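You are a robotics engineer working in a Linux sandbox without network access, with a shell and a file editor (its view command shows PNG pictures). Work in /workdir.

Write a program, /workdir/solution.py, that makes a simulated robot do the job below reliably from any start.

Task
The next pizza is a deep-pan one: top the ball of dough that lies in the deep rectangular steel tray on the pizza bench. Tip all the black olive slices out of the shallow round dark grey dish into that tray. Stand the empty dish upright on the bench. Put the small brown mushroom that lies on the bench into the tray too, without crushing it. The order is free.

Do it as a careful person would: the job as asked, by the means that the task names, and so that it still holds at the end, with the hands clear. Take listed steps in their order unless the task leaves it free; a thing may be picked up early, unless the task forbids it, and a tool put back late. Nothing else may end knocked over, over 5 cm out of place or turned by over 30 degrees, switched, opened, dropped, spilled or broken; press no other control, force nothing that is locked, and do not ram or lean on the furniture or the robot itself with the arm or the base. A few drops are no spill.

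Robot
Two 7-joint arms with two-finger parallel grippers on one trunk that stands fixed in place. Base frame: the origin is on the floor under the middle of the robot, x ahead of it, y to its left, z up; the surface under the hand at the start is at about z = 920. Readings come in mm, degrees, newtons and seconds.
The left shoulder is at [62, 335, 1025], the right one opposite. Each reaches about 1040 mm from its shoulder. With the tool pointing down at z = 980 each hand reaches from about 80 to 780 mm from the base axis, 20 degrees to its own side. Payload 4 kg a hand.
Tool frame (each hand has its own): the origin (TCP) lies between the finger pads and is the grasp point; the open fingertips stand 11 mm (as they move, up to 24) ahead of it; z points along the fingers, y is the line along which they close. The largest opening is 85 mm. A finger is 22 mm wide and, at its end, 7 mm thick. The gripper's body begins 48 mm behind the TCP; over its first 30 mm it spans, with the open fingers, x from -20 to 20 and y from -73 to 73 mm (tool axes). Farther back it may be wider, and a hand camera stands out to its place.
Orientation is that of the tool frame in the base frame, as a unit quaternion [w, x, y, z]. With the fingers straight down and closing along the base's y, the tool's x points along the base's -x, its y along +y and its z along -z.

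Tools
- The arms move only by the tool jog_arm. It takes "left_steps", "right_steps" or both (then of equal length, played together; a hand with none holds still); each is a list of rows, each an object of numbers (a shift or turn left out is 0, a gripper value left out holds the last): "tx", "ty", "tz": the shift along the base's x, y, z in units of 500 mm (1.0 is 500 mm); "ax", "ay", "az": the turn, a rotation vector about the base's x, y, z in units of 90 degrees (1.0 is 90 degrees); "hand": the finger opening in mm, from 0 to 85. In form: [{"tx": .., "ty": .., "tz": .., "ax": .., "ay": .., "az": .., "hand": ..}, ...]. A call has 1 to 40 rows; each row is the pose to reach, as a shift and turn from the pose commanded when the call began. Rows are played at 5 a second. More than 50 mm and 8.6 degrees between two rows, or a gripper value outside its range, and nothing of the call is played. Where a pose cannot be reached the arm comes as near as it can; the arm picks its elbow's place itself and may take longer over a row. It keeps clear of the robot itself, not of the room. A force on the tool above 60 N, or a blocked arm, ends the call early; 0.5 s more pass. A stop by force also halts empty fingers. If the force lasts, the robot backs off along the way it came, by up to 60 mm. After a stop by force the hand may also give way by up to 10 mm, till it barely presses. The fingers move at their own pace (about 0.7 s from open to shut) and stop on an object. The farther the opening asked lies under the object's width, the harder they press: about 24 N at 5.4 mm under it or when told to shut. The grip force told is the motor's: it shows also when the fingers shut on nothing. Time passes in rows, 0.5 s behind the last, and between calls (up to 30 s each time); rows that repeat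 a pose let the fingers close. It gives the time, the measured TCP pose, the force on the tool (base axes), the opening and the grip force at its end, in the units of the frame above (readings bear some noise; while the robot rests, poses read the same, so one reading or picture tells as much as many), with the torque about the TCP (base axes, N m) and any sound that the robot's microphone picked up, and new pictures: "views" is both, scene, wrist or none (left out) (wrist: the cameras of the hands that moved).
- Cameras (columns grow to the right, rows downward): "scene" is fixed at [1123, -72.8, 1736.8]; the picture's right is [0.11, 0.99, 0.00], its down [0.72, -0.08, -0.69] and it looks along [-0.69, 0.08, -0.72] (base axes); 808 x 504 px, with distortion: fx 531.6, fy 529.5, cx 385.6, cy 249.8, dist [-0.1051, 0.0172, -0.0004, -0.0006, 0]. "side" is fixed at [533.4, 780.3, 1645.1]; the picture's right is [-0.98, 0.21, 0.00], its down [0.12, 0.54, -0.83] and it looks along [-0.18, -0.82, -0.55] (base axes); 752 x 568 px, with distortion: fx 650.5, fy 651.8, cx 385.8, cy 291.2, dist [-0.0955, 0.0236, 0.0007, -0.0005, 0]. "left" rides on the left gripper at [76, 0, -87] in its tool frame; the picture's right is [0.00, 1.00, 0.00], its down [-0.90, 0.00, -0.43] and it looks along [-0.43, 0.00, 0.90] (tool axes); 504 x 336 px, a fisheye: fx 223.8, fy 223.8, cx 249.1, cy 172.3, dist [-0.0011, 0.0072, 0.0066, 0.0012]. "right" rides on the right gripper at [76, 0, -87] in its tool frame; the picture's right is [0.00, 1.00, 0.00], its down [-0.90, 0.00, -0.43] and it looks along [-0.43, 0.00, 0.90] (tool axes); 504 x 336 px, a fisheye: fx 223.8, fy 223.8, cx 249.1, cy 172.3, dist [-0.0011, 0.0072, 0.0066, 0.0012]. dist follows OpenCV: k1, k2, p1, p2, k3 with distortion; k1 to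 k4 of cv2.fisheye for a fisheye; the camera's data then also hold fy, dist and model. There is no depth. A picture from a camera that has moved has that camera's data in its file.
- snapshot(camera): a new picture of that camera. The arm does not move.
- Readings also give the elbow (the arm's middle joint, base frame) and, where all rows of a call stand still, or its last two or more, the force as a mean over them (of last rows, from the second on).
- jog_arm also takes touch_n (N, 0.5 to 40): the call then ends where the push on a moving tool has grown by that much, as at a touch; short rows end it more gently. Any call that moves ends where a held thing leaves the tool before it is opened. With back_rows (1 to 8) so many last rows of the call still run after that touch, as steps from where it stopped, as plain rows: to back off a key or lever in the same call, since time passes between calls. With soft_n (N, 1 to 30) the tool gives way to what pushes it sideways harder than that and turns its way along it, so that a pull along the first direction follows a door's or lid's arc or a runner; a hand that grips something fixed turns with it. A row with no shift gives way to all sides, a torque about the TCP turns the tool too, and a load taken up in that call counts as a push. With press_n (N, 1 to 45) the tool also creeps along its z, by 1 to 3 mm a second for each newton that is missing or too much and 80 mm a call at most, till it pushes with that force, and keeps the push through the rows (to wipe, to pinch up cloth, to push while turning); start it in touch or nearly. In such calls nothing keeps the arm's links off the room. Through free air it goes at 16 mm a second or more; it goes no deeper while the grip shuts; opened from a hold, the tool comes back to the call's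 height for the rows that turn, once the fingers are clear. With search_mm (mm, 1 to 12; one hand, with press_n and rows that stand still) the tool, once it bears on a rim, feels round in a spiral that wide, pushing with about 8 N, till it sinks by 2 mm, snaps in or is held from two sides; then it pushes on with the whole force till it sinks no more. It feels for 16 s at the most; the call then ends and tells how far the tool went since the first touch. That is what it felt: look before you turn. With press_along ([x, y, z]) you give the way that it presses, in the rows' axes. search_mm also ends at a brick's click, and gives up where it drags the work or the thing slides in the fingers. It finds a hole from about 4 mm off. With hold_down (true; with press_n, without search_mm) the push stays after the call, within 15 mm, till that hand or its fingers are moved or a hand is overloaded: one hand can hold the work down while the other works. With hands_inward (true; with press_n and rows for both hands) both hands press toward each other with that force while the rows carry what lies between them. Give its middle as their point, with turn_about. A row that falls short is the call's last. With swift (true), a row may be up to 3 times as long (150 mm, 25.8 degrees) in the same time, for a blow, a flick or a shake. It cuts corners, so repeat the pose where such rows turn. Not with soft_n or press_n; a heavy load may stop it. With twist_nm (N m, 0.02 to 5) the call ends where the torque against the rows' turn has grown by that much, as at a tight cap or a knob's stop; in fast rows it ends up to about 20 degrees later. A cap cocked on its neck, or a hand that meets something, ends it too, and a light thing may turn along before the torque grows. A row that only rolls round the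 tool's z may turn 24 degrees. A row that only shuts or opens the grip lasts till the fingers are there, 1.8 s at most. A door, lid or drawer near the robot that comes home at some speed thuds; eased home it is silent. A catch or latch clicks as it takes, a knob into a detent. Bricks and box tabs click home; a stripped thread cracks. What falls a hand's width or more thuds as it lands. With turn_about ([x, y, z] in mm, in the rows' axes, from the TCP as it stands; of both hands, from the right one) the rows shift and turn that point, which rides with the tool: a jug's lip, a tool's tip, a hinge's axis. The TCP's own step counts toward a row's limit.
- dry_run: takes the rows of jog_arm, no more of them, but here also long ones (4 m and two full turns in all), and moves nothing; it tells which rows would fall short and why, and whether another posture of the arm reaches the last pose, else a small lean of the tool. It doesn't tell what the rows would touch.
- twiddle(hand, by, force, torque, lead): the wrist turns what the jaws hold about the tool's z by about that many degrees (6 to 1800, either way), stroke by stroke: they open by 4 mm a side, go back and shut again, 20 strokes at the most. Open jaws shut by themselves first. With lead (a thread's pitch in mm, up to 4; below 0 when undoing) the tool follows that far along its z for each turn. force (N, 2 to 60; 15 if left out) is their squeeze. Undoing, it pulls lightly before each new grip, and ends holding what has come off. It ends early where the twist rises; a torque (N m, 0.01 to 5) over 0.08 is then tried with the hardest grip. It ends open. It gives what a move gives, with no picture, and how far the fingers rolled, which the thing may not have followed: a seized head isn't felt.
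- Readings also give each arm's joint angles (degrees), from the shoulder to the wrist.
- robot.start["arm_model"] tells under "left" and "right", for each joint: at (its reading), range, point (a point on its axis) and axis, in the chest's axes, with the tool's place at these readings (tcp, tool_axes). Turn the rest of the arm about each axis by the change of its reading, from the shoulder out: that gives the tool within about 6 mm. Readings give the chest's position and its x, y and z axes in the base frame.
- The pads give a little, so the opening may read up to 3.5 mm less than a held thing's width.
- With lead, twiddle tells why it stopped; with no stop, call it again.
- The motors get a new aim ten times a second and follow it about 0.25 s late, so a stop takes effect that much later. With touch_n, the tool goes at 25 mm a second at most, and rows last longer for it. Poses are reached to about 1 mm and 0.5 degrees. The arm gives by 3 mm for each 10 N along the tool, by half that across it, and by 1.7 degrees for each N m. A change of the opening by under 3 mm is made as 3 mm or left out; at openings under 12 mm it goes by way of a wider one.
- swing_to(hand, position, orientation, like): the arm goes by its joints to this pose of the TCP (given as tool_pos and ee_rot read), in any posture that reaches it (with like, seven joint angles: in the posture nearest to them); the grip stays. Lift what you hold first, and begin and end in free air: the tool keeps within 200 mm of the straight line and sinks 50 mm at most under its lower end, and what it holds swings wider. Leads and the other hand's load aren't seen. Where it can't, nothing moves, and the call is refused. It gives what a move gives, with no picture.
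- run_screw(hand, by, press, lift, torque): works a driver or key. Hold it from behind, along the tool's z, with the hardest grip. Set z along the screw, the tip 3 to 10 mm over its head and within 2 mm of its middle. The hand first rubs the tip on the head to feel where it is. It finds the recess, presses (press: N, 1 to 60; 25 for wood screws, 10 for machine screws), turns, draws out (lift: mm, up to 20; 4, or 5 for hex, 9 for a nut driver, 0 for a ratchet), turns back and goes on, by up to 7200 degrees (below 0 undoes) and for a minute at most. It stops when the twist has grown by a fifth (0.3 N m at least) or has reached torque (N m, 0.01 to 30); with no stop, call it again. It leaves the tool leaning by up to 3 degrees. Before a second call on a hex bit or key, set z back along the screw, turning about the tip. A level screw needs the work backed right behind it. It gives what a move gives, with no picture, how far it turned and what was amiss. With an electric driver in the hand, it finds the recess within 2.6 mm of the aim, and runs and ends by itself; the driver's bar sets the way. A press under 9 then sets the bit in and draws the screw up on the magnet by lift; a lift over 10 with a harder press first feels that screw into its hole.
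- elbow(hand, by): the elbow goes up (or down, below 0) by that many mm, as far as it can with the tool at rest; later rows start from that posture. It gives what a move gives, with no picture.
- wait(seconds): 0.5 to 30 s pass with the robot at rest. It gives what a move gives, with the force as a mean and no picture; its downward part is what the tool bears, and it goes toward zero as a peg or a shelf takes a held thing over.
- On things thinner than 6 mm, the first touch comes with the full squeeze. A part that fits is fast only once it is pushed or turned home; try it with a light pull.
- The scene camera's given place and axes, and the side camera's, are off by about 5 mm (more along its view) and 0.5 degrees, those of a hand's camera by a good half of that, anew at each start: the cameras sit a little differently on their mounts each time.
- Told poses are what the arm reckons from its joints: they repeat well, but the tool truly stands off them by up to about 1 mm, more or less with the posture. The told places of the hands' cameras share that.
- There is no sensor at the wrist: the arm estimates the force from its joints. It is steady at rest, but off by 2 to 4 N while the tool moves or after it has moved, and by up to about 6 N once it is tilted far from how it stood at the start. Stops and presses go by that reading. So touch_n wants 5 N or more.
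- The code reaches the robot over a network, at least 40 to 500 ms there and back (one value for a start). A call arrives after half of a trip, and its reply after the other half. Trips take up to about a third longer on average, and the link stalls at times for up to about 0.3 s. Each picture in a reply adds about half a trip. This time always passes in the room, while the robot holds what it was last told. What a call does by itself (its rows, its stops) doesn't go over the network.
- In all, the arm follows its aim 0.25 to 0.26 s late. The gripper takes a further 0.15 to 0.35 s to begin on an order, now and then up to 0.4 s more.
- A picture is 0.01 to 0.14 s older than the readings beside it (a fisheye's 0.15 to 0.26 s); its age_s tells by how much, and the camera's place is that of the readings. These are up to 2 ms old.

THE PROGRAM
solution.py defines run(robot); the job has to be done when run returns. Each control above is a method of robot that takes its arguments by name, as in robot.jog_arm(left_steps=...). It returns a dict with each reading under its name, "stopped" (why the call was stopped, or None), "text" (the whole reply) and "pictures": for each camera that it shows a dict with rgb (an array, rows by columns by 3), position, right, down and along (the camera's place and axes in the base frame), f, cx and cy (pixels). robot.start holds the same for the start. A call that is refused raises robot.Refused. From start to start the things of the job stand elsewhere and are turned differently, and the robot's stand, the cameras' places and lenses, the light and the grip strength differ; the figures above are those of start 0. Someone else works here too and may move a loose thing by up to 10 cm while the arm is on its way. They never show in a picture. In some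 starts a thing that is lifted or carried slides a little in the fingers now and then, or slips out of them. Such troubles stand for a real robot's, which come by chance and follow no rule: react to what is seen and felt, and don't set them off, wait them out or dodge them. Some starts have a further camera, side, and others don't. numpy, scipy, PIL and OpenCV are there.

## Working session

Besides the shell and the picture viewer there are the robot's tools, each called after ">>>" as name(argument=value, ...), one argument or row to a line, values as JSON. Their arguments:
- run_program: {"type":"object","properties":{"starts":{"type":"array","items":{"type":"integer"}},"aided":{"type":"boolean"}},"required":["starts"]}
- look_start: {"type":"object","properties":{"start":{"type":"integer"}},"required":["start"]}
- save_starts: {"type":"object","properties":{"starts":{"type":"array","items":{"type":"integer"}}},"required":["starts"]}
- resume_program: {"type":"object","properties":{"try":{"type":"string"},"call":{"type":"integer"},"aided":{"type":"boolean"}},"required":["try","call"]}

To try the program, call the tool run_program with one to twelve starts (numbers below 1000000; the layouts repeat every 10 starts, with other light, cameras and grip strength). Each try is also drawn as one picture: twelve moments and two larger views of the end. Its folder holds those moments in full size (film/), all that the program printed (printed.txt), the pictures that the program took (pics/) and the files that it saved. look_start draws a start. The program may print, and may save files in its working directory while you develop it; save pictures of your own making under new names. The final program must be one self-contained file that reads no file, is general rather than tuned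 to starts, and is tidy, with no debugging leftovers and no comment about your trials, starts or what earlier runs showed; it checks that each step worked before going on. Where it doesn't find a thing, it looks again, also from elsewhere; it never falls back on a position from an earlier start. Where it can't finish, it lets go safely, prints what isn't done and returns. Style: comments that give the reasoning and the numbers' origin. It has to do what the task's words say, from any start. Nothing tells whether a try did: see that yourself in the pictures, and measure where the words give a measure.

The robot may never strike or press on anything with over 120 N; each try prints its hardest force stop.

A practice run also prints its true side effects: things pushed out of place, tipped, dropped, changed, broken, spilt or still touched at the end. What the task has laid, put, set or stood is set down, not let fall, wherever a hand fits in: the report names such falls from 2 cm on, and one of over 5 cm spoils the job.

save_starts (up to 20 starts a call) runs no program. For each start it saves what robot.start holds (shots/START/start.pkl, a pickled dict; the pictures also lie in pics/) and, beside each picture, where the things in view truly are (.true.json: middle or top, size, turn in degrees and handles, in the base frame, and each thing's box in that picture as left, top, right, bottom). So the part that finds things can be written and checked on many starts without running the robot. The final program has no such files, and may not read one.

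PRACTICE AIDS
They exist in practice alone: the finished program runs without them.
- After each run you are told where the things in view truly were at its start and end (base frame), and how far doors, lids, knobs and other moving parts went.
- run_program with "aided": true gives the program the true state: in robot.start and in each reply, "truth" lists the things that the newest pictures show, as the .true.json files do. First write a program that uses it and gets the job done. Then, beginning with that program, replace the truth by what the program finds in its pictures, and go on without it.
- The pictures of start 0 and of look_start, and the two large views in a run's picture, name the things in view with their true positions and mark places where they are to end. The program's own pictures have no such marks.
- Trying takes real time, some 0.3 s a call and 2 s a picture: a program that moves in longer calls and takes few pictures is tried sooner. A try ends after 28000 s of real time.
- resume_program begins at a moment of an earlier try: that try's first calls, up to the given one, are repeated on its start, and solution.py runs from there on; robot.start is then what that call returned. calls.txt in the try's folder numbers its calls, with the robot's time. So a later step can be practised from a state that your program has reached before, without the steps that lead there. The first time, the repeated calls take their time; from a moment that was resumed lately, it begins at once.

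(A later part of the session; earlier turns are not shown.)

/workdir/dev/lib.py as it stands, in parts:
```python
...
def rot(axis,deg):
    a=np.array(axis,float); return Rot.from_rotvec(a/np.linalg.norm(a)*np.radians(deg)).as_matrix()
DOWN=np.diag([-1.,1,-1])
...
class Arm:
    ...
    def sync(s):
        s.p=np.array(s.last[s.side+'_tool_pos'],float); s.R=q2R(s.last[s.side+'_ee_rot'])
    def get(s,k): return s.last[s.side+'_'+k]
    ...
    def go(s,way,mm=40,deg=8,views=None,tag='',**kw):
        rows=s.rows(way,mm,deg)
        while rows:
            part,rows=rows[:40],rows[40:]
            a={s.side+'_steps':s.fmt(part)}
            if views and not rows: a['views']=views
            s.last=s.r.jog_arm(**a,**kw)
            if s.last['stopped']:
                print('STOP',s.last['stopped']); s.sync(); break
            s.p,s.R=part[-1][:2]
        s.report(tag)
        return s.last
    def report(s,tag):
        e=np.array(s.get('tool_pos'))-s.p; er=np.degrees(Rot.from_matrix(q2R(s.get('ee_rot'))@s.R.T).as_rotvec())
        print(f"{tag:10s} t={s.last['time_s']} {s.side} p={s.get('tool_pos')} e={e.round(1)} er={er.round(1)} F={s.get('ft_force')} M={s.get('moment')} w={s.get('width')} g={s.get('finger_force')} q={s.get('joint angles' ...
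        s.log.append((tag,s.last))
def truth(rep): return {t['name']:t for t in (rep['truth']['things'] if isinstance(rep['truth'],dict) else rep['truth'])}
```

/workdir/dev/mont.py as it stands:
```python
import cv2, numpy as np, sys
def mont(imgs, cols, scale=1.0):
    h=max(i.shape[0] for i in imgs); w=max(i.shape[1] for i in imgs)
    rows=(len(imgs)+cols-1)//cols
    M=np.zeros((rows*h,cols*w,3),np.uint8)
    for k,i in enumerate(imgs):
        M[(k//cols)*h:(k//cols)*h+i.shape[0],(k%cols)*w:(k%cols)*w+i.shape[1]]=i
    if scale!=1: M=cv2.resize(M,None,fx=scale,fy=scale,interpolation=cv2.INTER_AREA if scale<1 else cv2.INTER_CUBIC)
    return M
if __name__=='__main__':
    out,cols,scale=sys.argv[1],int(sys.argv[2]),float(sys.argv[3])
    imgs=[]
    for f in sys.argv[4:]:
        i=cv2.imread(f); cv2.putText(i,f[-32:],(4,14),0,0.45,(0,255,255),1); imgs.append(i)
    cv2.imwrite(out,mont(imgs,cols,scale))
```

```bash
cd /workdir; cat > dev/e1.py <<'E'
def gripR(uaz,lean,flip):
    u=rot(Z,uaz)@X
    z=-np.sin(np.radians(lean))*u-np.cos(np.radians(lean))*Z
    x=np.cross(Z,u)*flip
    return u,np.c_[x,np.cross(z,x),z]
def run(robot):
    log=[]
    try: main(robot,log)
    finally: pickle.dump(log,open('log.pkl','wb'))
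def main(robot,log):
    T=truth(robot.start); print(T)
    L=Arm(robot,'left',log); Rr=Arm(robot,'right',log)
    m=np.array(T['mushroom']['centre']); c=np.array(T['stoneware dish']['centre']); t=np.array(T['dough tray']['centre'])
    L.go([(m+[0,0,130],DOWN)],views='wrist',tag='above')
    L.go([(m+[0,0,60],DOWN)],views='wrist',tag='above2')
    L.go([(m+[0,0,8],DOWN)],mm=15,views='both',tag='at')
    for w in (60,56,53,50,47):
        L.go([(L.p,L.R,w)]*3,tag=f'w{w}',views='wrist' if w in (53,47) else None)
        if L.get('finger_force')>3: break
    L.go([(m+[0,0,60],DOWN)],mm=15,views='both',tag='lift')
    L.go([(m+[0,0,8],DOWN)],mm=15,tag='down')
    L.go([(L.p,L.R,85)]*4,tag='open')
    L.go([(m+[0,0,130],DOWN)],views='wrist',tag='above')
    L.go([([t[0]-30,t[1],1250],DOWN)],views='wrist',tag='overtray')
    L.go([([400,330,1250],DOWN)],tag='park')
    u,R0=gripR(-150,28,-1)
    g=np.r_[c[:2],954]+u*87.5
    Rr.go([(g-R0[:,2]*120,R0,30)],views='both',tag='pre')
    Rr.go([(g-R0[:,2]*40,R0,30)],views='wrist',tag='pre2')
    Rr.go([(g,R0,30)],mm=8,views='both',tag='at')
    Rr.go([(g,R0,0)]*5,views='both',tag='shut')
    Rr.go([(g+[0,0,10],R0)],mm=4,views='wrist',tag='l10')
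    Rr.go([(g+[0,0,50],R0)],mm=10,views='both',tag='l50')
    Rr.last=robot.wait(seconds=3); Rr.report('wait')
    Rr.go([(g+[0,0,50],R0)],mm=10,views='both',tag='l50')
    Rr.go([(g,R0)],mm=8,views='wrist',tag='down')
    Rr.go([(g,R0,30)]*4,tag='open')
    Rr.go([(g-R0[:,2]*120,R0,30)],mm=20,views='both',tag='pre')
E
cat dev/lib.py dev/e1.py > solution.py
```

```text
(no output)
```

>>> run_program(
  starts=[0],
  aided=true,
)

```text
start 0: the program ran to its end; ended at 46 s after 25 calls; force stops 0; side effects: none; picture: runs/002_start0/film.png
truly, at the start (base frame, mm): stoneware dish middle [376.0, -92.0, 943.0], turned 98.0 degrees; dough tray middle [660.0, -30.0, 970.0], turned 90.0 degrees; pizza bench top [677.0, -360.0, 920.0], turned 90.0 degrees; mushroom middle [316.0, 215.0, 942.0], turned -165.0 degrees
truly, at the end (base frame, mm): stoneware dish middle [376.0, -88.0, 943.0], turned 99.0 degrees; dough tray middle [660.0, -30.0, 970.0], turned 90.0 degrees; pizza bench top [677.0, -360.0, 920.0], turned 90.0 degrees; mushroom middle [315.0, 215.0, 942.0], turned -164.0 degrees; sauce ladle middle [365.0, 460.0, 950.0], turned 98.0 degrees; serving spoon middle [455.0, 450.0, 931.0], turned 93.0 degrees; kitchen scale tare button middle [549.0, 420.0, 939.0], slid to -0.0 (shut 0.0, open 2.0); pizza middle [568.0, -398.0, 923.0]; baking paper middle [565.0, -403.0, 924.0], its own corners [[732.0, -565.0, 971.0], [733.0, -247.0, 970.0], [388.0, -228.0, 920.0], [388.0, -576.0, 921.0]], 100% lying open; kitchen scale middle [635.0, 475.0, 929.0], turned -90.0 degrees
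truly, parts that move: kitchen scale tare button slides from 0 (shut) to 2 (open) mm: -0 at the start, -0 to -0 on the way, -0 at the end; top bench unit drawer slides from 0 (shut) to 475 (open) mm: 0 at the start, 0 to 0 on the way, 0 at the end
0.3, 78.4, 156.4]
overtray   t=19.7 left p=[525.0, 51.7, 1190.2] e=[-105.    81.7  -59.8] er=[-0.  -0.   0.1] F=[-3.1, 0.6, 0.6] M=[-0.14, -0.39, -0.11] w=85.2 g=0.1 q=[30.0, 39.1, -3.4, 22.7, 2.5, 118.2, 148.4]
park       t=24.8 left p=[295.0, 410.9, 1190.3] e=[-105.    80.9  -59.7] er=[-0.1 -0.2  0. ] F=[-0.5, -0.5, -0.6] M=[0.14, -0.19, 0.05] w=85.2 g=0.1 q=[62.7, -22.0, 50.3, 88.8, 17.3, 104.8, 170.1]
pre        t=27.2 right p=[251.6, -164.0, 1059.6] e=[ 0.2 -0.1 -0.4] er=[ 0.1 -0.2 -0. ] F=[0.0, 1.6, 2.7] M=[-0.36, 0.06, -0.14] w=30.0 g=0.1 q=[10.1, -30.8, -19.0, 129.1, -12.7, 52.5, 96.3]
pre2       t=28.4 right p=[283.8, -144.8, 990.4] e=[-0.2  0.3  1.1] er=[-0.2  0.1  0. ] F=[0.2, 1.3, 2.4] M=[-0.31, 0.05, -0.08] w=30.0 g=0.0 q=[6.9, -18.8, -28.1, 137.2, -11.3, 32.1, 92.3]
at         t=30.0 right p=[300.3, -135.9, 954.3] e=[ 0.1 -0.2  0.3] er=[-0.1  0.   0. ] F=[-0.2, 2.3, 3.0] M=[-0.25, -0.05, -0.07] w=30.0 g=0.0 q=[1.0, -10.4, -37.2, 140.4, -5.5, 20.4, 85.4]
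shut       t=32.2 right p=[300.6, -136.0, 954.3] e=[ 0.4 -0.2  0.3] er=[ 0.3 -0.1 -0.4] F=[1.0, 1.3, 3.1] M=[-0.02, -0.1, -0.41] w=4.8 g=22.0 q=[1.1, -10.5, -37.0, 140.7, -5.8, 19.8, 85.2]
l10        t=33.5 right p=[300.2, -135.5, 963.2] e=[-0.   0.2 -0.8] er=[-0.5  0.7  0.1] F=[0.3, 1.5, -5.0] M=[-0.46, 0.34, -0.03] w=4.8 g=22.1 q=[2.3, -11.4, -35.3, 138.5, -6.4, 24.1, 86.8]
l50        t=34.9 right p=[300.2, -135.9, 1003.9] e=[-0.  -0.2 -0.1] er=[-0.1  0.3  0.1] F=[0.2, 1.2, -3.8] M=[-0.33, 0.44, -0.1] w=4.8 g=21.8 q=[4.6, -17.0, -29.3, 133.2, -10.9, 34.4, 92.8]
wait       t=38.5 right p=[300.0, -136.3, 1004.4] e=[-0.2 -0.6  0.4] er=[-0.1 -0.1  0.1] F=[-0.3, 1.7, -3.1] M=[-0.36, 0.43, -0.2] w=4.8 g=21.6 q=[4.5, -17.3, -29.4, 133.4, -10.8, 34.1, 92.7]
l50        t=39.3 right p=[300.0, -136.3, 1004.4] e=[-0.2 -0.6  0.4] er=[-0.1 -0.1  0.1] F=[-0.5, 1.7, -3.1] M=[-0.36, 0.4, -0.21] w=4.8 g=22.5 q=[4.5, -17.3, -29.4, 133.4, -10.8, 34.1, 92.7]
down       t=41.3 right p=[300.6, -134.9, 955.1] e=[0.4 0.8 1.1] er=[ 0.5 -0.6 -0. ] F=[1.2, 2.9, 0.6] M=[-0.34, 0.37, -0.15] w=4.8 g=21.9 q=[0.7, -10.8, -37.3, 140.9, -6.9, 19.3, 86.8]
open       t=43.3 right p=[299.9, -135.8, 954.0] e=[-0.3 -0.1  0. ] er=[ 0.  -0.   0.1] F=[1.4, 3.2, 2.5] M=[-0.4, 0.32, -0.14] w=30.0 g=0.0 q=[0.3, -10.6, -37.7, 140.5, -6.4, 20.2, 86.4]
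pre        t=45.4 right p=[251.1, -163.7, 1059.5] e=[-0.3  0.2 -0.5] er=[0.1 0.1 0.1] F=[1.7, 1.2, -0.8] M=[-0.12, 0.11, -0.09] w=30.0 g=0.0 q=[10.2, -30.8, -18.9, 129.0, -12.8, 52.7, 96.3]
```

```bash
cd /workdir; R=runs/002_start0; ls $R $R/pics | tr '\n' ' '; echo; cut -c1-260 $R/printed.txt | sed -n 2,16p; python3 -c "
import pickle
l=pickle.load(open('$R/log.pkl','rb'))
for t,r in l:
    if t in('overtray',): print(r['text'][:1500]); print(list(r))
    if t in('l50','lift'): print([x for x in r['truth'] if x['name'] in ('mushroom','stoneware dish')])
"
```

```text
runs/002_start0: calls.txt film film.png log.pkl pics printed.txt solution.py  runs/002_start0/pics: 000_left.json 000_left.png 000_right.json 000_right.png 000_scene.json 000_scene.png 000_side.json 000_side.png 001_left.json 001_left.png 002_left.json 002_left.png 003_left.json 003_left.png 003_scene.json 003_scene.png 006_left.json 006_left.png 009_left.json 009_left.png 010_left.json 010_left.png 010_scene.json 010_scene.png 013_left.json 013_left.png 014_left.json 014_left.png 018_right.json 018_right.png 018_scene.json 018_scene.png 019_right.json 019_right.png 020_right.json 020_right.png 020_scene.json 020_scene.png 021_right.json 021_right.png 021_scene.json 021_scene.png 022_right.json 022_right.png 023_right.json 023_right.png 023_scene.json 023_scene.png 025_right.json 025_right.png 025_scene.json 025_scene.png 026_right.json 026_right.png 028_right.json 028_right.png 028_scene.json 028_scene.png 
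above      t=1.8 left p=[315.9, 214.8, 1071.5] e=[-0.1 -0.2 -0.5] er=[0.1 0.2 0.1] F=[-1.3, 1.1, -0.2] M=[-0.18, -0.06, 0.16] w=85.2 g=0.0 q=[20.8, -3.5, -2.9, 105.1, -0.2, 78.6, 156.2]
above2     t=2.8 left p=[315.8, 215.1, 1002.5] e=[-0.2  0.1  0.5] er=[0.1 0.2 0.1] F=[-2.1, -0.5, -0.3] M=[0.15, -0.31, 0.11] w=85.2 g=0.0 q=[20.7, -0.3, -3.2, 115.4, 0.0, 65.1, 156.0]
at         t=4.2 left p=[315.7, 215.1, 950.0] e=[-0.3  0.1  0. ] er=[0.1 0.2 0.1] F=[-0.6, 0.5, -0.3] M=[-0.08, 0.01, 0.11] w=85.2 g=0.1 q=[20.6, 3.9, -3.5, 122.2, 0.3, 54.2, 155.7]
w60        t=6.0 left p=[315.8, 215.1, 950.3] e=[-0.2  0.1  0.3] er=[0.1 0.2 0.1] F=[-0.6, 0.5, -0.4] M=[-0.09, 0.01, 0.11] w=60.4 g=0.1 q=[20.6, 3.8, -3.5, 122.2, 0.3, 54.2, 155.7]
w56        t=7.5 left p=[315.8, 215.1, 950.3] e=[-0.2  0.1  0.3] er=[0.1 0.2 0.1] F=[-0.6, 0.5, -0.4] M=[-0.08, 0.0, 0.11] w=56.4 g=0.0 q=[20.6, 3.8, -3.5, 122.2, 0.3, 54.2, 155.7]
w53        t=8.6 left p=[315.8, 215.0, 950.3] e=[-0.2  0.   0.3] er=[0.1 0.2 0.1] F=[-0.6, 0.5, -0.4] M=[-0.08, -0.01, 0.11] w=53.2 g=0.1 q=[20.6, 3.8, -3.5, 122.2, 0.3, 54.2, 155.7]
w50        t=9.8 left p=[315.8, 215.0, 950.3] e=[-0.2  0.   0.3] er=[0.1 0.2 0.1] F=[-0.6, 0.5, -0.4] M=[-0.09, -0.01, 0.11] w=50.4 g=0.0 q=[20.6, 3.8, -3.5, 122.2, 0.3, 54.2, 155.7]
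w47        t=11.0 left p=[315.8, 215.0, 950.3] e=[-0.2  0.   0.3] er=[0.1 0.2 0.1] F=[-0.7, 0.4, -0.2] M=[-0.08, -0.01, 0.12] w=47.6 g=0.2 q=[20.6, 3.8, -3.5, 122.2, 0.3, 54.2, 155.7]
lift       t=12.4 left p=[316.0, 215.1, 1002.8] e=[0.  0.1 0.8] er=[0.  0.1 0.1] F=[-1.4, -0.1, -0.5] M=[0.03, -0.27, -0.13] w=47.6 g=0.8 q=[20.3, -0.4, -3.5, 115.5, 0.0, 65.0, 156.1]
down       t=13.8 left p=[315.6, 215.0, 950.0] e=[-0.4  0.   0. ] er=[0.1 0.2 0.1] F=[-2.0, 0.8, -0.6] M=[-0.05, -0.15, 0.11] w=47.6 g=0.2 q=[20.3, 3.9, -3.9, 122.2, 0.3, 54.2, 155.6]
open       t=15.8 left p=[315.7, 215.0, 950.2] e=[-0.3  0.   0.2] er=[0.1 0.2 0.1] F=[-1.9, 0.8, -0.6] M=[-0.06, -0.14, 0.1] w=85.2 g=0.1 q=[20.3, 3.9, -3.9, 122.2, 0.3, 54.2, 155.6]
above      t=17.2 left p=[315.7, 215.4, 1072.4] e=[-0.3  0.4  0.4] er=[-0.1 -0.1  0.1] F=[-1.6, 0.1, -1.7] M=[-0.1, -0.28, -0.1] w=85.2 g=0.1 q=[19.8, -3.8, -3.8, 105.3, -0.3, 78.4, 156.4]
overtray   t=19.7 left p=[525.0, 51.7, 1190.2] e=[-105.    81.7  -59.8] er=[-0.  -0.   0.1] F=[-3.1, 0.6, 0.6] M=[-0.14, -0.39, -0.11] w=85.2 g=0.1 q=[30.0, 39.1, -3.4, 22.7, 2.5, 118.2, 148.4]
park       t=24.8 left p=[295.0, 410.9, 1190.3] e=[-105.    80.9  -59.7] er=[-0.1 -0.2  0. ] F=[-0.5, -0.5, -0.6] M=[0.14, -0.19, 0.05] w=85.2 g=0.1 q=[62.7, -22.0, 50.3, 88.8, 17.3, 104.8, 170.1]
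pre        t=27.2 right p=[251.6, -164.0, 1059.6] e=[ 0.2 -0.1 -0.4] er=[ 0.1 -0.2 -0. ] F=[0.0, 1.6, 2.7] M=[-0.36, 0.06, -0.14] w=30.0 g=0.1 q=[10.1, -30.8, -19.0, 129.1, -12.7, 52.5, 96.3]
[{'name': 'stoneware dish', 'centre': [376.0, -92.0, 943.0], 'size': [193.0, 190.0, 46.0], 'yaw': 98.0, 'tilt': 0, 'foot_top_z': [920.0, 966.0]}, {'name': 'mushroom', 'centre': [316.0, 215.0, 994.0], 'size': [50.0, 50.0, 44.0], 'yaw': -164.0, 'tilt': 0, 'foot_top_z': [972.0, 1017.0]}]
time_s: 19.7
left_tool_pos: [525.0, 51.7, 1190.2]
left_ee_rot: [0.0, -0.001, 1.0, 0.0]
left_ft_force: [-3.1, 0.6, 0.6]
left_moment: [-0.14, -0.39, -0.11]
left_width: 85.2
left_finger_force: 0.1
left_joint angles: [30.0, 39.1, -3.4, 22.7, 2.5, 118.2, 148.4]
left_elbow: [292.9, 202.1, 1350.9]
left hand out of reach, approached as far as the arm can: row 8 (row 8: joint 6 at its end (1 is at the shoulder); short by 27.0 mm and 0.0 degrees)
right_tool_pos: [335.3, -170.5, 1270.8]
right_ee_rot: [0.0, 0.0, 1.0, 0.0]
right_ft_force: [1.5, 0.0, -1.0]
right_moment: [0.01, 0.28, -0.02]
right_width: 85.2
right_finger_force: 0.1
right_joint angles: [23.4, 5.0, -7.6, 59.3, 0.7, 115.7, 149.3]
right_elbow: [95.1, -320.9, 1443.9]
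left joints allow a turn about the tool's z of: [30.0, -330.0]
chest position: [0.0, -0.1, 1024.6]
chest axes: [[1.0, 0.0, 0.0], [0.0, 1.0, 0.0], [0.0, 0.0, 1.0]]
['stopped', 'text', 'time_s', 'left_tool_pos', 'left_ee_rot', 'left_ft_force', 'left_moment', 'left_width', 'left_finger_force', 'left_joint angles', 'left_elbow', 'left hand out of reach, approached as far as the arm can', 'right_tool_pos', 'right_ee_rot', 'right_ft_force', 'right_moment', 'right_width', 'right_finger_force', 'right_joint angles', 'right_elbow', "left joints allow a turn about the tool's z of", 'chest position', 'chest axes', 'truth', 'pictures']
[{'name': 'stoneware dish', 'centre': [375.0, -89.0, 991.0], 'size': [193.0, 190.0, 46.0], 'yaw': 100.0, 'tilt': 2, 'foot_top_z': [964.0, 1018.0]}, {'name': 'mushroom', 'centre': [315.0, 215.0, 942.0], 'size': [50.0, 50.0, 44.0], 'yaw': -164.0, 'tilt': 0, 'foot_top_z': [920.0, 964.0]}]
[{'name': 'stoneware dish', 'centre': [375.0, -90.0, 992.0], 'size': [193.0, 190.0, 46.0], 'yaw': 100.0, 'tilt': 2, 'foot_top_z': [965.0, 1019.0]}, {'name': 'mushroom', 'centre': [315.0, 215.0, 942.0], 'size': [50.0, 50.0, 44.0], 'yaw': -164.0, 'tilt': 0, 'foot_top_z': [920.0, 964.0]}]
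```

View /workdir/runs/002_start0/film.png

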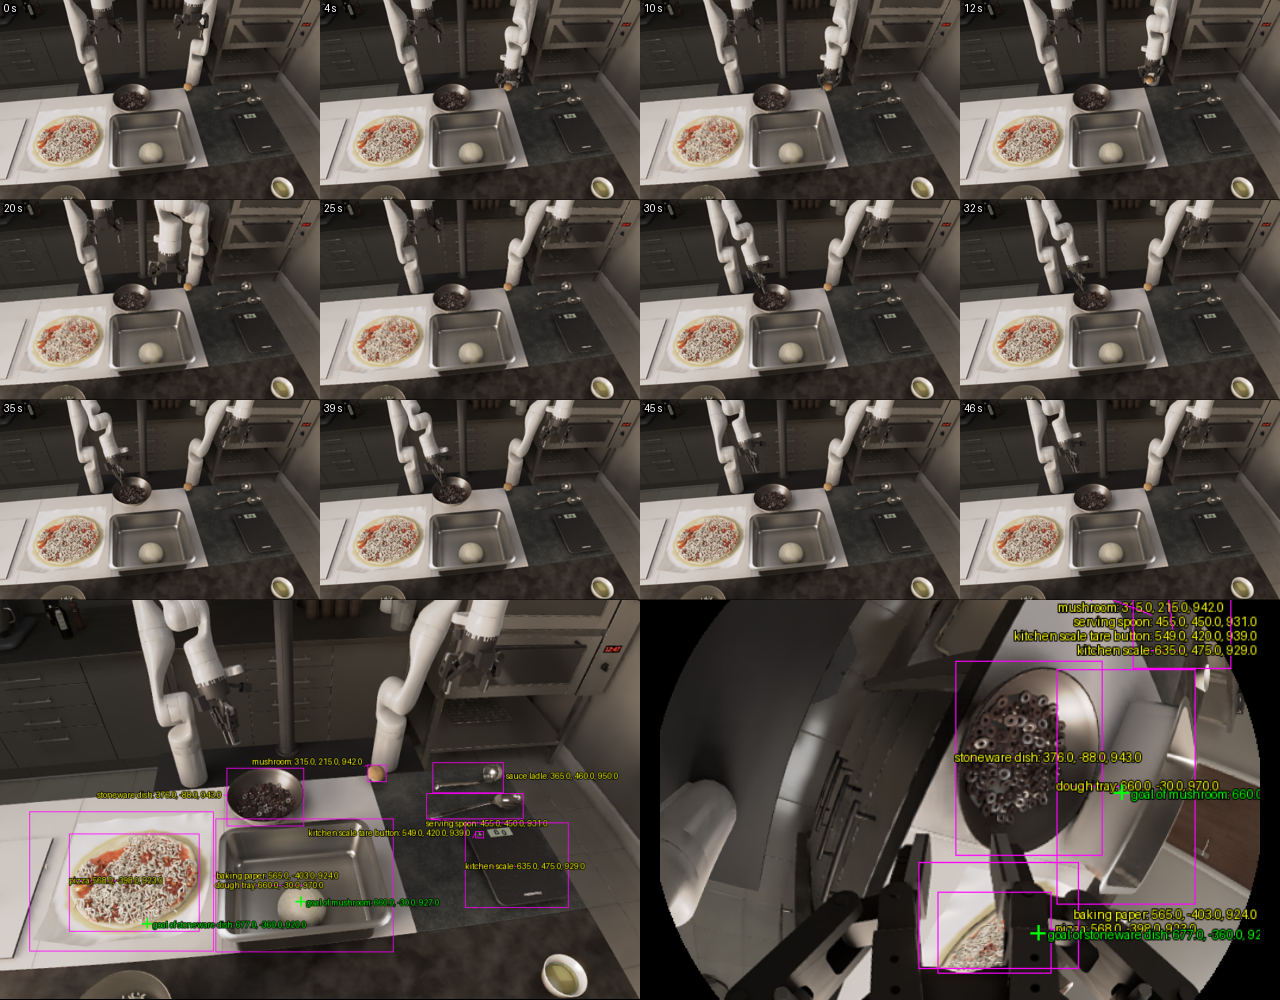

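```bash
cd /workdir; R=runs/002_start0/pics; python3 dev/mont.py v/a.png 3 1.2 $R/{001_left,002_left,003_left,009_left,010_left,014_left,019_right,020_right,023_right}.png
```

```text
(no output)
```

View /workdir/v/a.png

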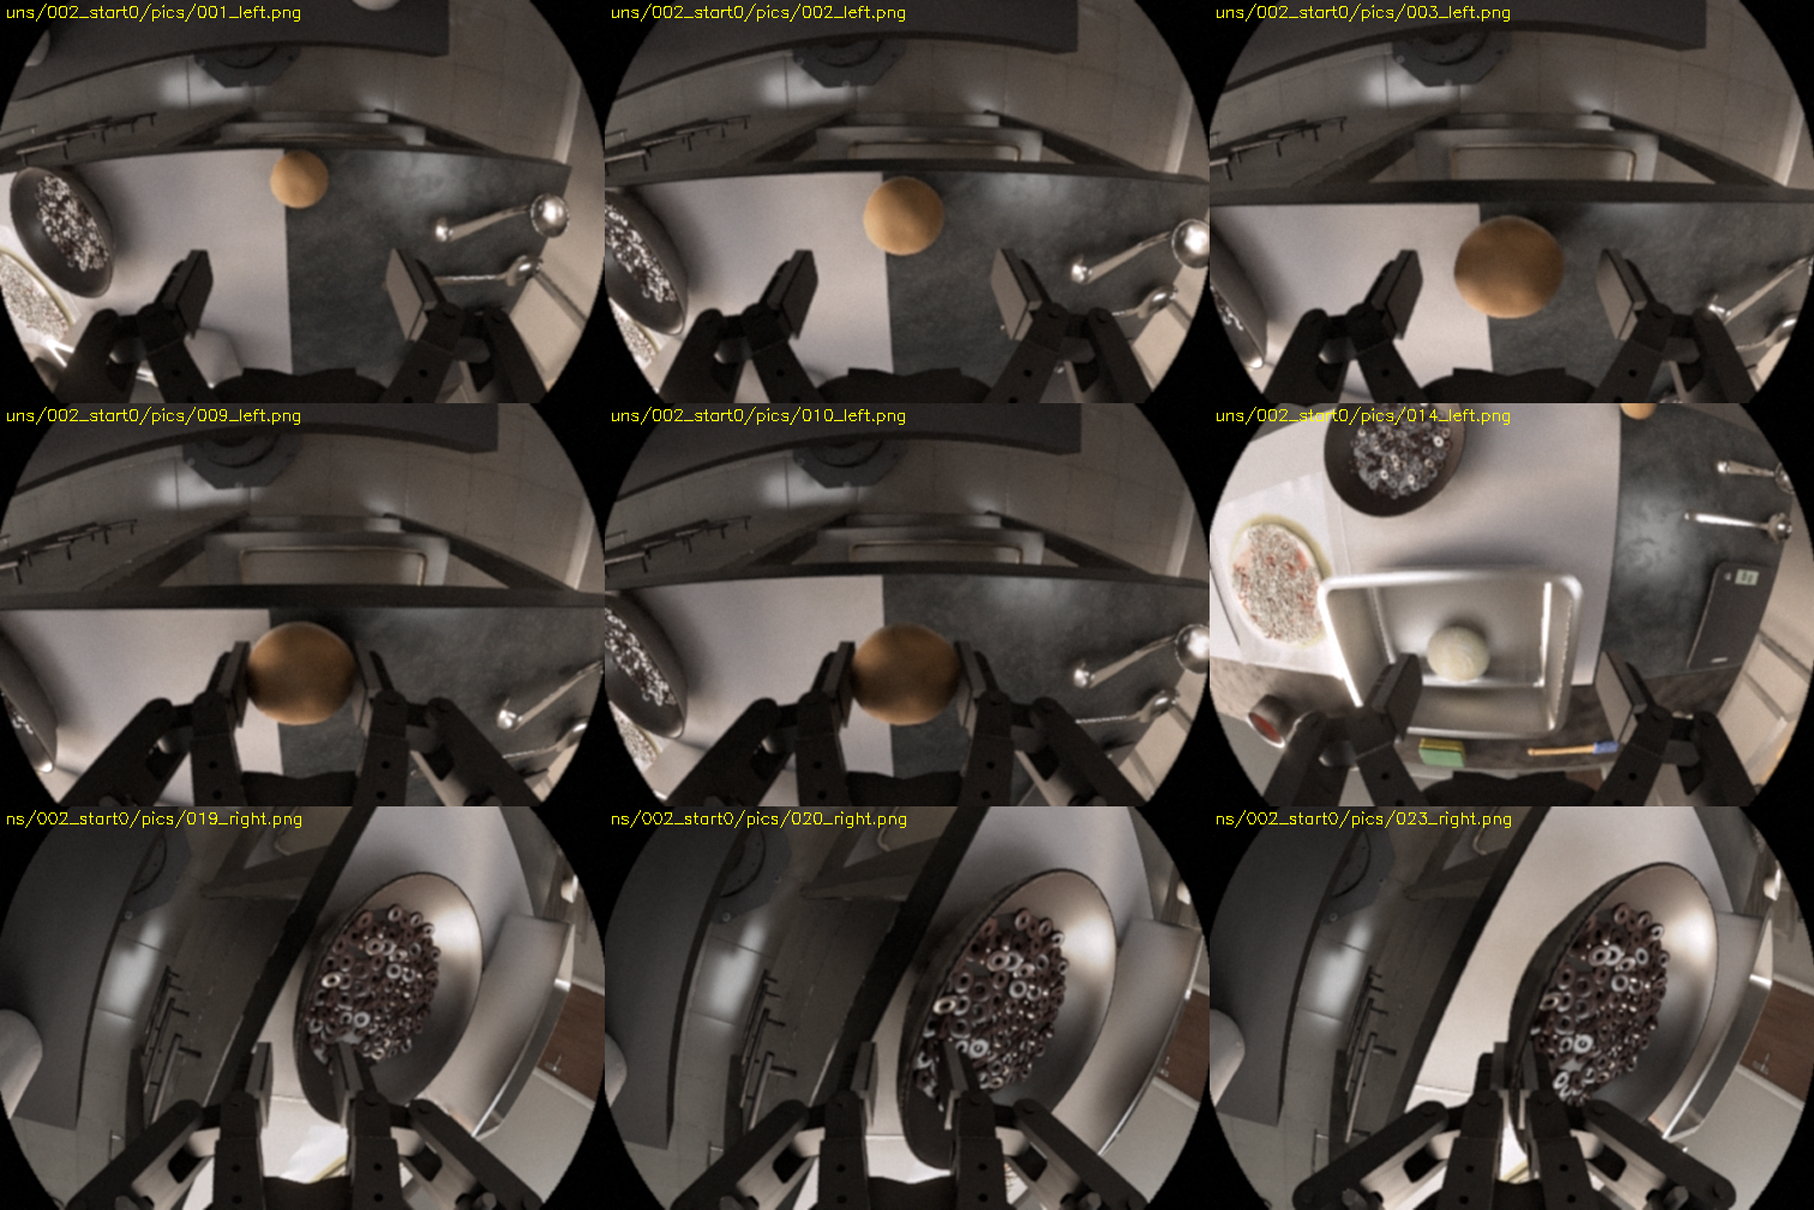

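```bash
cd /workdir; python3 - <<'E'
s=open('dev/lib.py').read()
s=s.replace("""            s.p,s.R=part[-1][:2]
""","""            s.p,s.R=part[-1][:2]
            extra=[k+': '+str(v) for k,v in s.last.items() if len(k)>24 and 'joints allow' not in k or 'sound' in k]
            if extra: print('NOTE',extra)
            if np.linalg.norm(np.array(s.get('tool_pos'))-s.p)>6: print('OFF',np.array(s.get('tool_pos'))-s.p); s.sync(); break
""")
s+='''
def gripR(uaz,lean,flip):
    u=rot(Z,uaz)@X
    z=-np.sin(np.radians(lean))*u-np.cos(np.radians(lean))*Z
    x=np.cross(Z,u)*flip
    return u,np.c_[x,np.cross(z,x),z]
def run(robot):
    log=[]
    try: main(robot,log)
    finally: pickle.dump(log,open('log.pkl','wb'))
'''
open('dev/lib.py','w').write(s)
E
cat > dev/e2.py <<'E'
def main(robot,log):
    T=truth(robot.start)
    L=Arm(robot,'left',log); Rr=Arm(robot,'right',log)
    m=np.array(T['mushroom']['centre']); c=np.array(T['stoneware dish']['centre']); t=np.array(T['dough tray']['centre'])
    Rr.go([([400,-100,1150],DOWN,50)],tag='pose')
    L.go([([400,130,1130],rot(X,-35)@DOWN)],tag='look',views='wrist')
    Rr.go([([400,-100,1150],rot(Z,90)@DOWN,50)],tag='pose')
    log.append(('snap',robot.snapshot(camera='left')))
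    L.go([([380,380,1180],DOWN)],tag='park')
    u,R0=gripR(165,29,-1); d=rot(Z,-70)@X
    g=np.r_[c[:2],959]+u*89.5
    Rr.go([(g-R0[:,2]*120,R0,24)],views='wrist',tag='pre')
    Rr.go([(g,R0,24)],mm=15,views='wrist',tag='at')
    Rr.go([(g,R0,0)]*5,views='wrist',tag='shut')
    Rr.go([(g+[0,0,10],R0)],mm=4,tag='l10')
    Rr.go([(g+[0,0,125],R0)],mm=20,views='wrist',tag='lift')
    lip0=np.r_[c[:2],966]+d*95
    def pose(a,lip):
        Rt=rot(np.cross(Z,d),a); return (np.array(lip)+Rt@(g-lip0),Rt@R0)
    aim=np.r_[t[:2],0]-d*25+[-10,0,0]
    for a,z in ((15,1085),(30,1065),(45,1030),(60,1015),(75,1010),(90,1010),(105,1015),(120,1025)):
        Rr.go([pose(a,aim+[0,0,z])],mm=20,deg=3,views='both',tag=f'a{a}')
        print([ (x['centre'],x['tilt'],x['yaw']) for x in Rr.last['truth'] if 'dish' in x['name']])
    Rr.go([pose(a,aim+[0,0,z]) for a,z in ((90,1030),(60,1040),(30,1075),(15,1090))]+[(g+[0,0,125],R0)],views='both',tag='back')
    Rr.go([(g+[0,0,20],R0)],mm=25,tag='down')
    Rr.go([(g,R0)],mm=5,views='wrist',tag='down')
    Rr.go([(g,R0,24)]*4,tag='open')
    Rr.go([(g-R0[:,2]*120,R0,24)],mm=20,views='both',tag='pre')
    Rr.go([([t[0]-130,t[1],1150],rot(Y,-15)@DOWN,85)],views='both',tag='look')
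E
cat dev/lib.py dev/e2.py > solution.py
```

```text
(no output)
```

>>> run_program(
  starts=[9],
  aided=true,
)

```text
start 9: the program ran to its end; ended at 71 s after 24 calls; force stops 0; side effects: none; picture: runs/003_start9/film.png
truly, at the start (base frame, mm): stoneware dish middle [450.0, -13.0, 943.0], turned 90.0 degrees; dough tray middle [710.0, 70.0, 970.0], turned 90.0 degrees; pizza bench top [727.0, -260.0, 920.0], turned 90.0 degrees; mushroom middle [667.0, 273.0, 942.0], turned -83.0 degrees; baking paper middle [615.0, -303.0, 924.0], its own corners [[782.0, -465.0, 971.0], [783.0, -147.0, 970.0], [438.0, -128.0, 920.0], [438.0, -476.0, 921.0]], 100% lying open; pizza middle [618.0, -298.0, 923.0]; pepper strip middle [641.0, -415.0, 929.0]; top bench unit drawer middle [578.0, -240.0, 744.0], slid to 0.0 (shut 0.0, open 475.0)
truly, at the end (base frame, mm): stoneware dish middle [449.0, -26.0, 944.0], turned 86.0 degrees; dough tray middle [710.0, 70.0, 970.0], turned 90.0 degrees; pizza bench top [727.0, -260.0, 920.0], turned 90.0 degrees; mushroom middle [667.0, 273.0, 942.0], turned -83.0 degrees; dough ball middle [740.0, 70.0, 944.0]; sauce ladle middle [415.0, 560.0, 950.0], turned 98.0 degrees; kitchen scale tare button middle [599.0, 520.0, 939.0], slid to -0.0 (shut 0.0, open 2.0); serving spoon middle [505.0, 550.0, 931.0], turned 93.0 degrees; pizza middle [618.0, -298.0, 923.0]; baking paper middle [615.0, -303.0, 924.0], its own corners [[782.0, -465.0, 971.0], [783.0, -147.0, 970.0], [438.0, -128.0, 920.0], [438.0, -476.0, 921.0]], 100% lying open; kitchen scale middle [685.0, 575.0, 929.0], turned -90.0 degrees
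truly, parts that move: top bench unit drawer slides from 0 (shut) to 475 (open) mm: 0 at the start, 0 to 0 on the way, 0 at the end; kitchen scale tare button slides from 0 (shut) to 2 (open) mm: -0 at the start, -0 to -0 on the way, -0 at the end
ht p=[581.9, 167.5, 1127.8] e=[-3.6 -2.8 -0.7] er=[-0.  -0.3 -0.2] F=[3.1, 0.0, -6.4] M=[-0.03, 0.74, 0.43] w=5.2 g=33.4 q=[-133.3, -37.6, -150.3, 51.2, -42.3, 68.9, 45.2]
[([663.0, 167.0, 1083.0], 44, 84.0)]
a60        t=39.8 right p=[591.4, 140.0, 1137.2] e=[-4.1 -2.9 -1. ] er=[-0.1 -0.4 -0. ] F=[3.7, 1.3, -7.9] M=[0.07, 0.75, 0.56] w=5.2 g=33.5 q=[-139.7, -35.1, -148.9, 62.4, -62.4, 68.8, 59.5]
[([668.0, 152.0, 1087.0], 59, 76.0)]
a75        t=42.5 right p=[604.5, 106.7, 1148.1] e=[-2.8 -3.7 -1.4] er=[-0.1 -0.2 -0.4] F=[4.2, 0.6, -6.6] M=[0.0, 0.79, 0.81] w=4.9 g=32.3 q=[-146.2, -36.4, -146.2, 69.9, -81.4, 76.6, 70.8]
[([675.0, 129.0, 1092.0], 70, 61.0)]
a90        t=44.9 right p=[616.7, 71.9, 1155.0] e=[-3.5 -3.1 -1.3] er=[ 0.1 -0.2 -0.2] F=[3.0, 1.0, -7.2] M=[-0.05, 0.61, 0.79] w=4.9 g=33.1 q=[-151.7, -40.8, -143.4, 75.0, -97.6, 89.0, 77.3]
[([683.0, 108.0, 1100.0], 85, 32.0)]
a105       t=47.4 right p=[630.4, 36.6, 1156.8] e=[-2.8 -2.6 -1.4] er=[-0.  -0.1 -0.5] F=[2.8, 0.9, -7.2] M=[0.12, 0.43, 0.81] w=4.9 g=32.7 q=[-157.9, -46.5, -145.5, 78.3, -109.6, 100.0, 79.8]
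[([692.0, 85.0, 1107.0], 100, -4.0)]
a120       t=49.9 right p=[643.2, 2.1, 1153.6] e=[-2.3 -3.3 -1.6] er=[-0.4  0.  -0.1] F=[3.7, 0.7, -9.0] M=[0.25, 0.15, 0.78] w=4.9 g=33.1 q=[-164.3, -52.6, -151.7, 79.5, -117.9, 108.6, 80.1]
[([701.0, 60.0, 1110.0], 113, -26.0)]
back       t=56.4 right p=[360.0, 6.3, 1082.6] e=[-3.5 -3.9 -1.4] er=[0.7 0.1 0.2] F=[-0.7, 0.6, -4.9] M=[-0.02, 0.22, -0.06] w=4.3 g=32.7 q=[-64.5, -33.4, -95.4, 89.7, -12.2, 67.2, 40.1]
down       t=58.7 right p=[360.2, 6.5, 977.7] e=[-3.3 -3.7 -1.3] er=[ 0.2 -0.3  0.2] F=[0.6, -0.5, -3.7] M=[0.1, 0.52, 0.17] w=4.3 g=32.9 q=[-70.0, -34.7, -110.3, 102.4, -8.6, 49.4, 31.4]
down       t=60.4 right p=[360.4, 6.4, 962.4] e=[-3.1 -3.8  3.4] er=[ 0.7 -1.5 -0.2] F=[-1.7, -3.6, 3.7] M=[0.27, -0.26, -0.14] w=4.3 g=32.2 q=[-71.0, -34.6, -113.6, 104.7, -6.1, 45.5, 27.3]
open       t=63.5 right p=[360.5, 6.3, 962.3] e=[-3.  -3.9  3.3] er=[ 0.8 -1.7 -0.2] F=[-0.3, -0.8, -1.9] M=[0.05, -0.23, 0.05] w=23.9 g=0.1 q=[-70.8, -34.6, -113.4, 104.9, -6.2, 45.1, 27.2]
pre        t=65.8 right p=[304.0, 22.1, 1064.1] e=[-3.4 -3.1  0.1] er=[ 0.1 -0.5  0.3] F=[1.2, -1.7, -2.1] M=[0.06, -0.08, -0.05] w=23.9 g=0.0 q=[-58.2, -28.7, -105.7, 92.8, -0.7, 66.2, 22.9]
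look       t=70.2 right p=[576.8, 66.7, 1148.4] e=[-3.2 -3.3 -1.6] er=[0.2 0.3 0. ] F=[-0.1, -0.3, -0.8] M=[-0.03, -0.15, -0.08] w=85.1 g=0.2 q=[-135.5, -47.3, -149.6, 17.7, -16.3, 104.5, 148.5]
```

```bash
cd /workdir; R=runs/003_start9; cut -c1-250 $R/printed.txt | sed -n 1,18p; ls $R/pics | grep png | tr '\n' ' '; python3 dev/mont.py v/a.png 4 0.9 $(ls $R/pics/*right.png | tail -n +2) $(ls $R/pics/*left.png | tail -n 1)
```

```text
pose       t=2.0 right p=[399.3, -99.5, 1150.0] e=[-0.7  0.5  0. ] er=[-0.2 -0.1  0. ] F=[0.3, -2.0, 0.2] M=[0.26, -0.01, 0.05] w=50.4 g=0.0 q=[-101.8, -36.1, -84.3, 70.5, -38.0, 108.9, -175.5]
look       t=5.2 left p=[399.6, 129.9, 1130.1] e=[-0.4 -0.1  0.1] er=[-0.2  0.2 -0.1] F=[-1.8, 0.1, 1.5] M=[-0.18, -0.04, 0.23] w=85.1 g=0.2 q=[-46.0, 10.1, -58.1, 95.3, -26.9, 74.0, 175.3]
pose       t=8.7 right p=[399.6, -100.3, 1150.1] e=[-0.4 -0.3  0.1] er=[-0.2  0.2  0.1] F=[0.3, 1.3, -0.6] M=[-0.18, 0.12, 0.02] w=50.4 g=0.1 q=[-105.5, -24.8, -107.5, 70.4, -23.9, 100.9, -98.2]
park       t=11.6 left p=[380.2, 379.5, 1180.2] e=[ 0.2 -0.5  0.2] er=[-0.3 -0.2 -0. ] F=[-1.0, -0.5, 1.1] M=[-0.08, -0.07, -0.1] w=85.1 g=0.2 q=[-75.2, 12.1, -81.8, 78.7, 11.8, 99.1, 175.5]
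pre        t=16.7 right p=[307.4, 25.5, 1064.4] e=[0.  0.3 0.4] er=[-0.1 -0.1 -0.1] F=[0.8, 1.0, -1.5] M=[-0.19, -0.05, 0.0] w=24.5 g=0.0 q=[-80.0, -18.0, -142.5, 92.1, 19.0, 69.0, 4.4]
at         t=19.7 right p=[363.8, 10.1, 959.0] e=[ 0.3 -0.1  0. ] er=[-0.1 -0.1 -0.2] F=[0.6, -0.4, 1.1] M=[0.05, 0.12, 0.03] w=24.5 g=0.0 q=[-89.5, -25.7, -142.9, 103.2, 16.9, 48.0, 6.8]
shut       t=23.1 right p=[364.2, 10.7, 958.7] e=[ 0.7  0.5 -0.3] er=[ 0.1  0.8 -0.1] F=[1.3, -0.4, -0.4] M=[0.09, 0.57, 0.05] w=5.2 g=33.4 q=[-90.5, -25.6, -143.5, 102.9, 16.0, 48.2, 8.0]
l10        t=25.6 right p=[362.9, 10.4, 969.4] e=[-0.6  0.2  0.4] er=[-0.   0.2 -0.1] F=[0.2, -0.5, -6.1] M=[0.07, 0.44, -0.07] w=5.2 g=33.4 q=[-89.2, -24.7, -142.6, 102.3, 16.7, 49.6, 7.7]
lift       t=27.7 right p=[363.1, 9.6, 1084.3] e=[-0.4 -0.6  0.3] er=[ 0.1  0.2 -0.1] F=[1.1, -0.3, -7.8] M=[0.07, 0.41, -0.14] w=5.2 g=33.6 q=[-89.1, -17.3, -143.5, 88.7, 18.3, 68.6, 12.9]
NOTE ['right hand out of reach, approached as far as the arm can: row 15 (row 15: joint 4 at its end (1 is at the shoulder); short by 5.0 mm and 0.0 degrees)']
a15        t=32.5 right p=[569.6, 199.7, 1114.2] e=[-4.  -3.2 -1.9] er=[-0.2 -0.3  0. ] F=[1.2, -0.2, -6.6] M=[0.02, 0.54, 0.07] w=5.2 g=33.1 q=[-129.2, -57.4, -159.6, 4.3, -5.8, 98.5, 27.4]
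[([657.0, 184.0, 1089.0], 14, 91.0)]
a30        t=35.1 right p=[575.1, 186.6, 1130.9] e=[-2.9 -4.2 -1.2] er=[-0.  -0.1 -0.2] F=[1.4, 2.6, -7.6] M=[-0.31, 0.54, 0.01] w=5.2 g=33.2 q=[-130.4, -44.0, -155.0, 32.6, -22.2, 79.5, 32.5]
[([660.0, 178.0, 1094.0], 29, 89.0)]
a45        t=37.5 right p=[581.9, 167.5, 1127.8] e=[-3.6 -2.8 -0.7] er=[-0.  -0.3 -0.2] F=[3.1, 0.0, -6.4] M=[-0.03, 0.74, 0.43] w=5.2 g=33.4 q=[-133.3, -37.6, -150.3, 51.2, -42.3, 68.9, 45.2]
[([663.0, 167.0, 1083.0], 44, 84.0)]
a60        t=39.8 right p=[591.4, 140.0, 1137.2] e=[-4.1 -2.9 -1. ] er=[-0.1 -0.4 -0. ] F=[3.7, 1.3, -7.9] M=[0.07, 0.75, 0.56] w=5.2 g=33.5 q=[-139.7, -35.1, -148.9, 62.4, -62.4, 68.8, 59.5]
[([668.0, 152.0, 1087.0], 59, 76.0)]
000_left.png 000_right.png 000_scene.png 000_side.png 002_left.png 005_left.png 008_right.png 010_right.png 011_right.png 014_right.png 015_right.png 015_scene.png 016_right.png 016_scene.png 017_right.png 017_scene.png 018_right.png 018_scene.png 019_right.png 019_scene.png 020_right.png 020_scene.png 021_right.png 021_scene.png 022_right.png 022_scene.png 023_right.png 023_scene.png 025_right.png 028_right.png 028_scene.png 029_right.png 029_scene.png 
```

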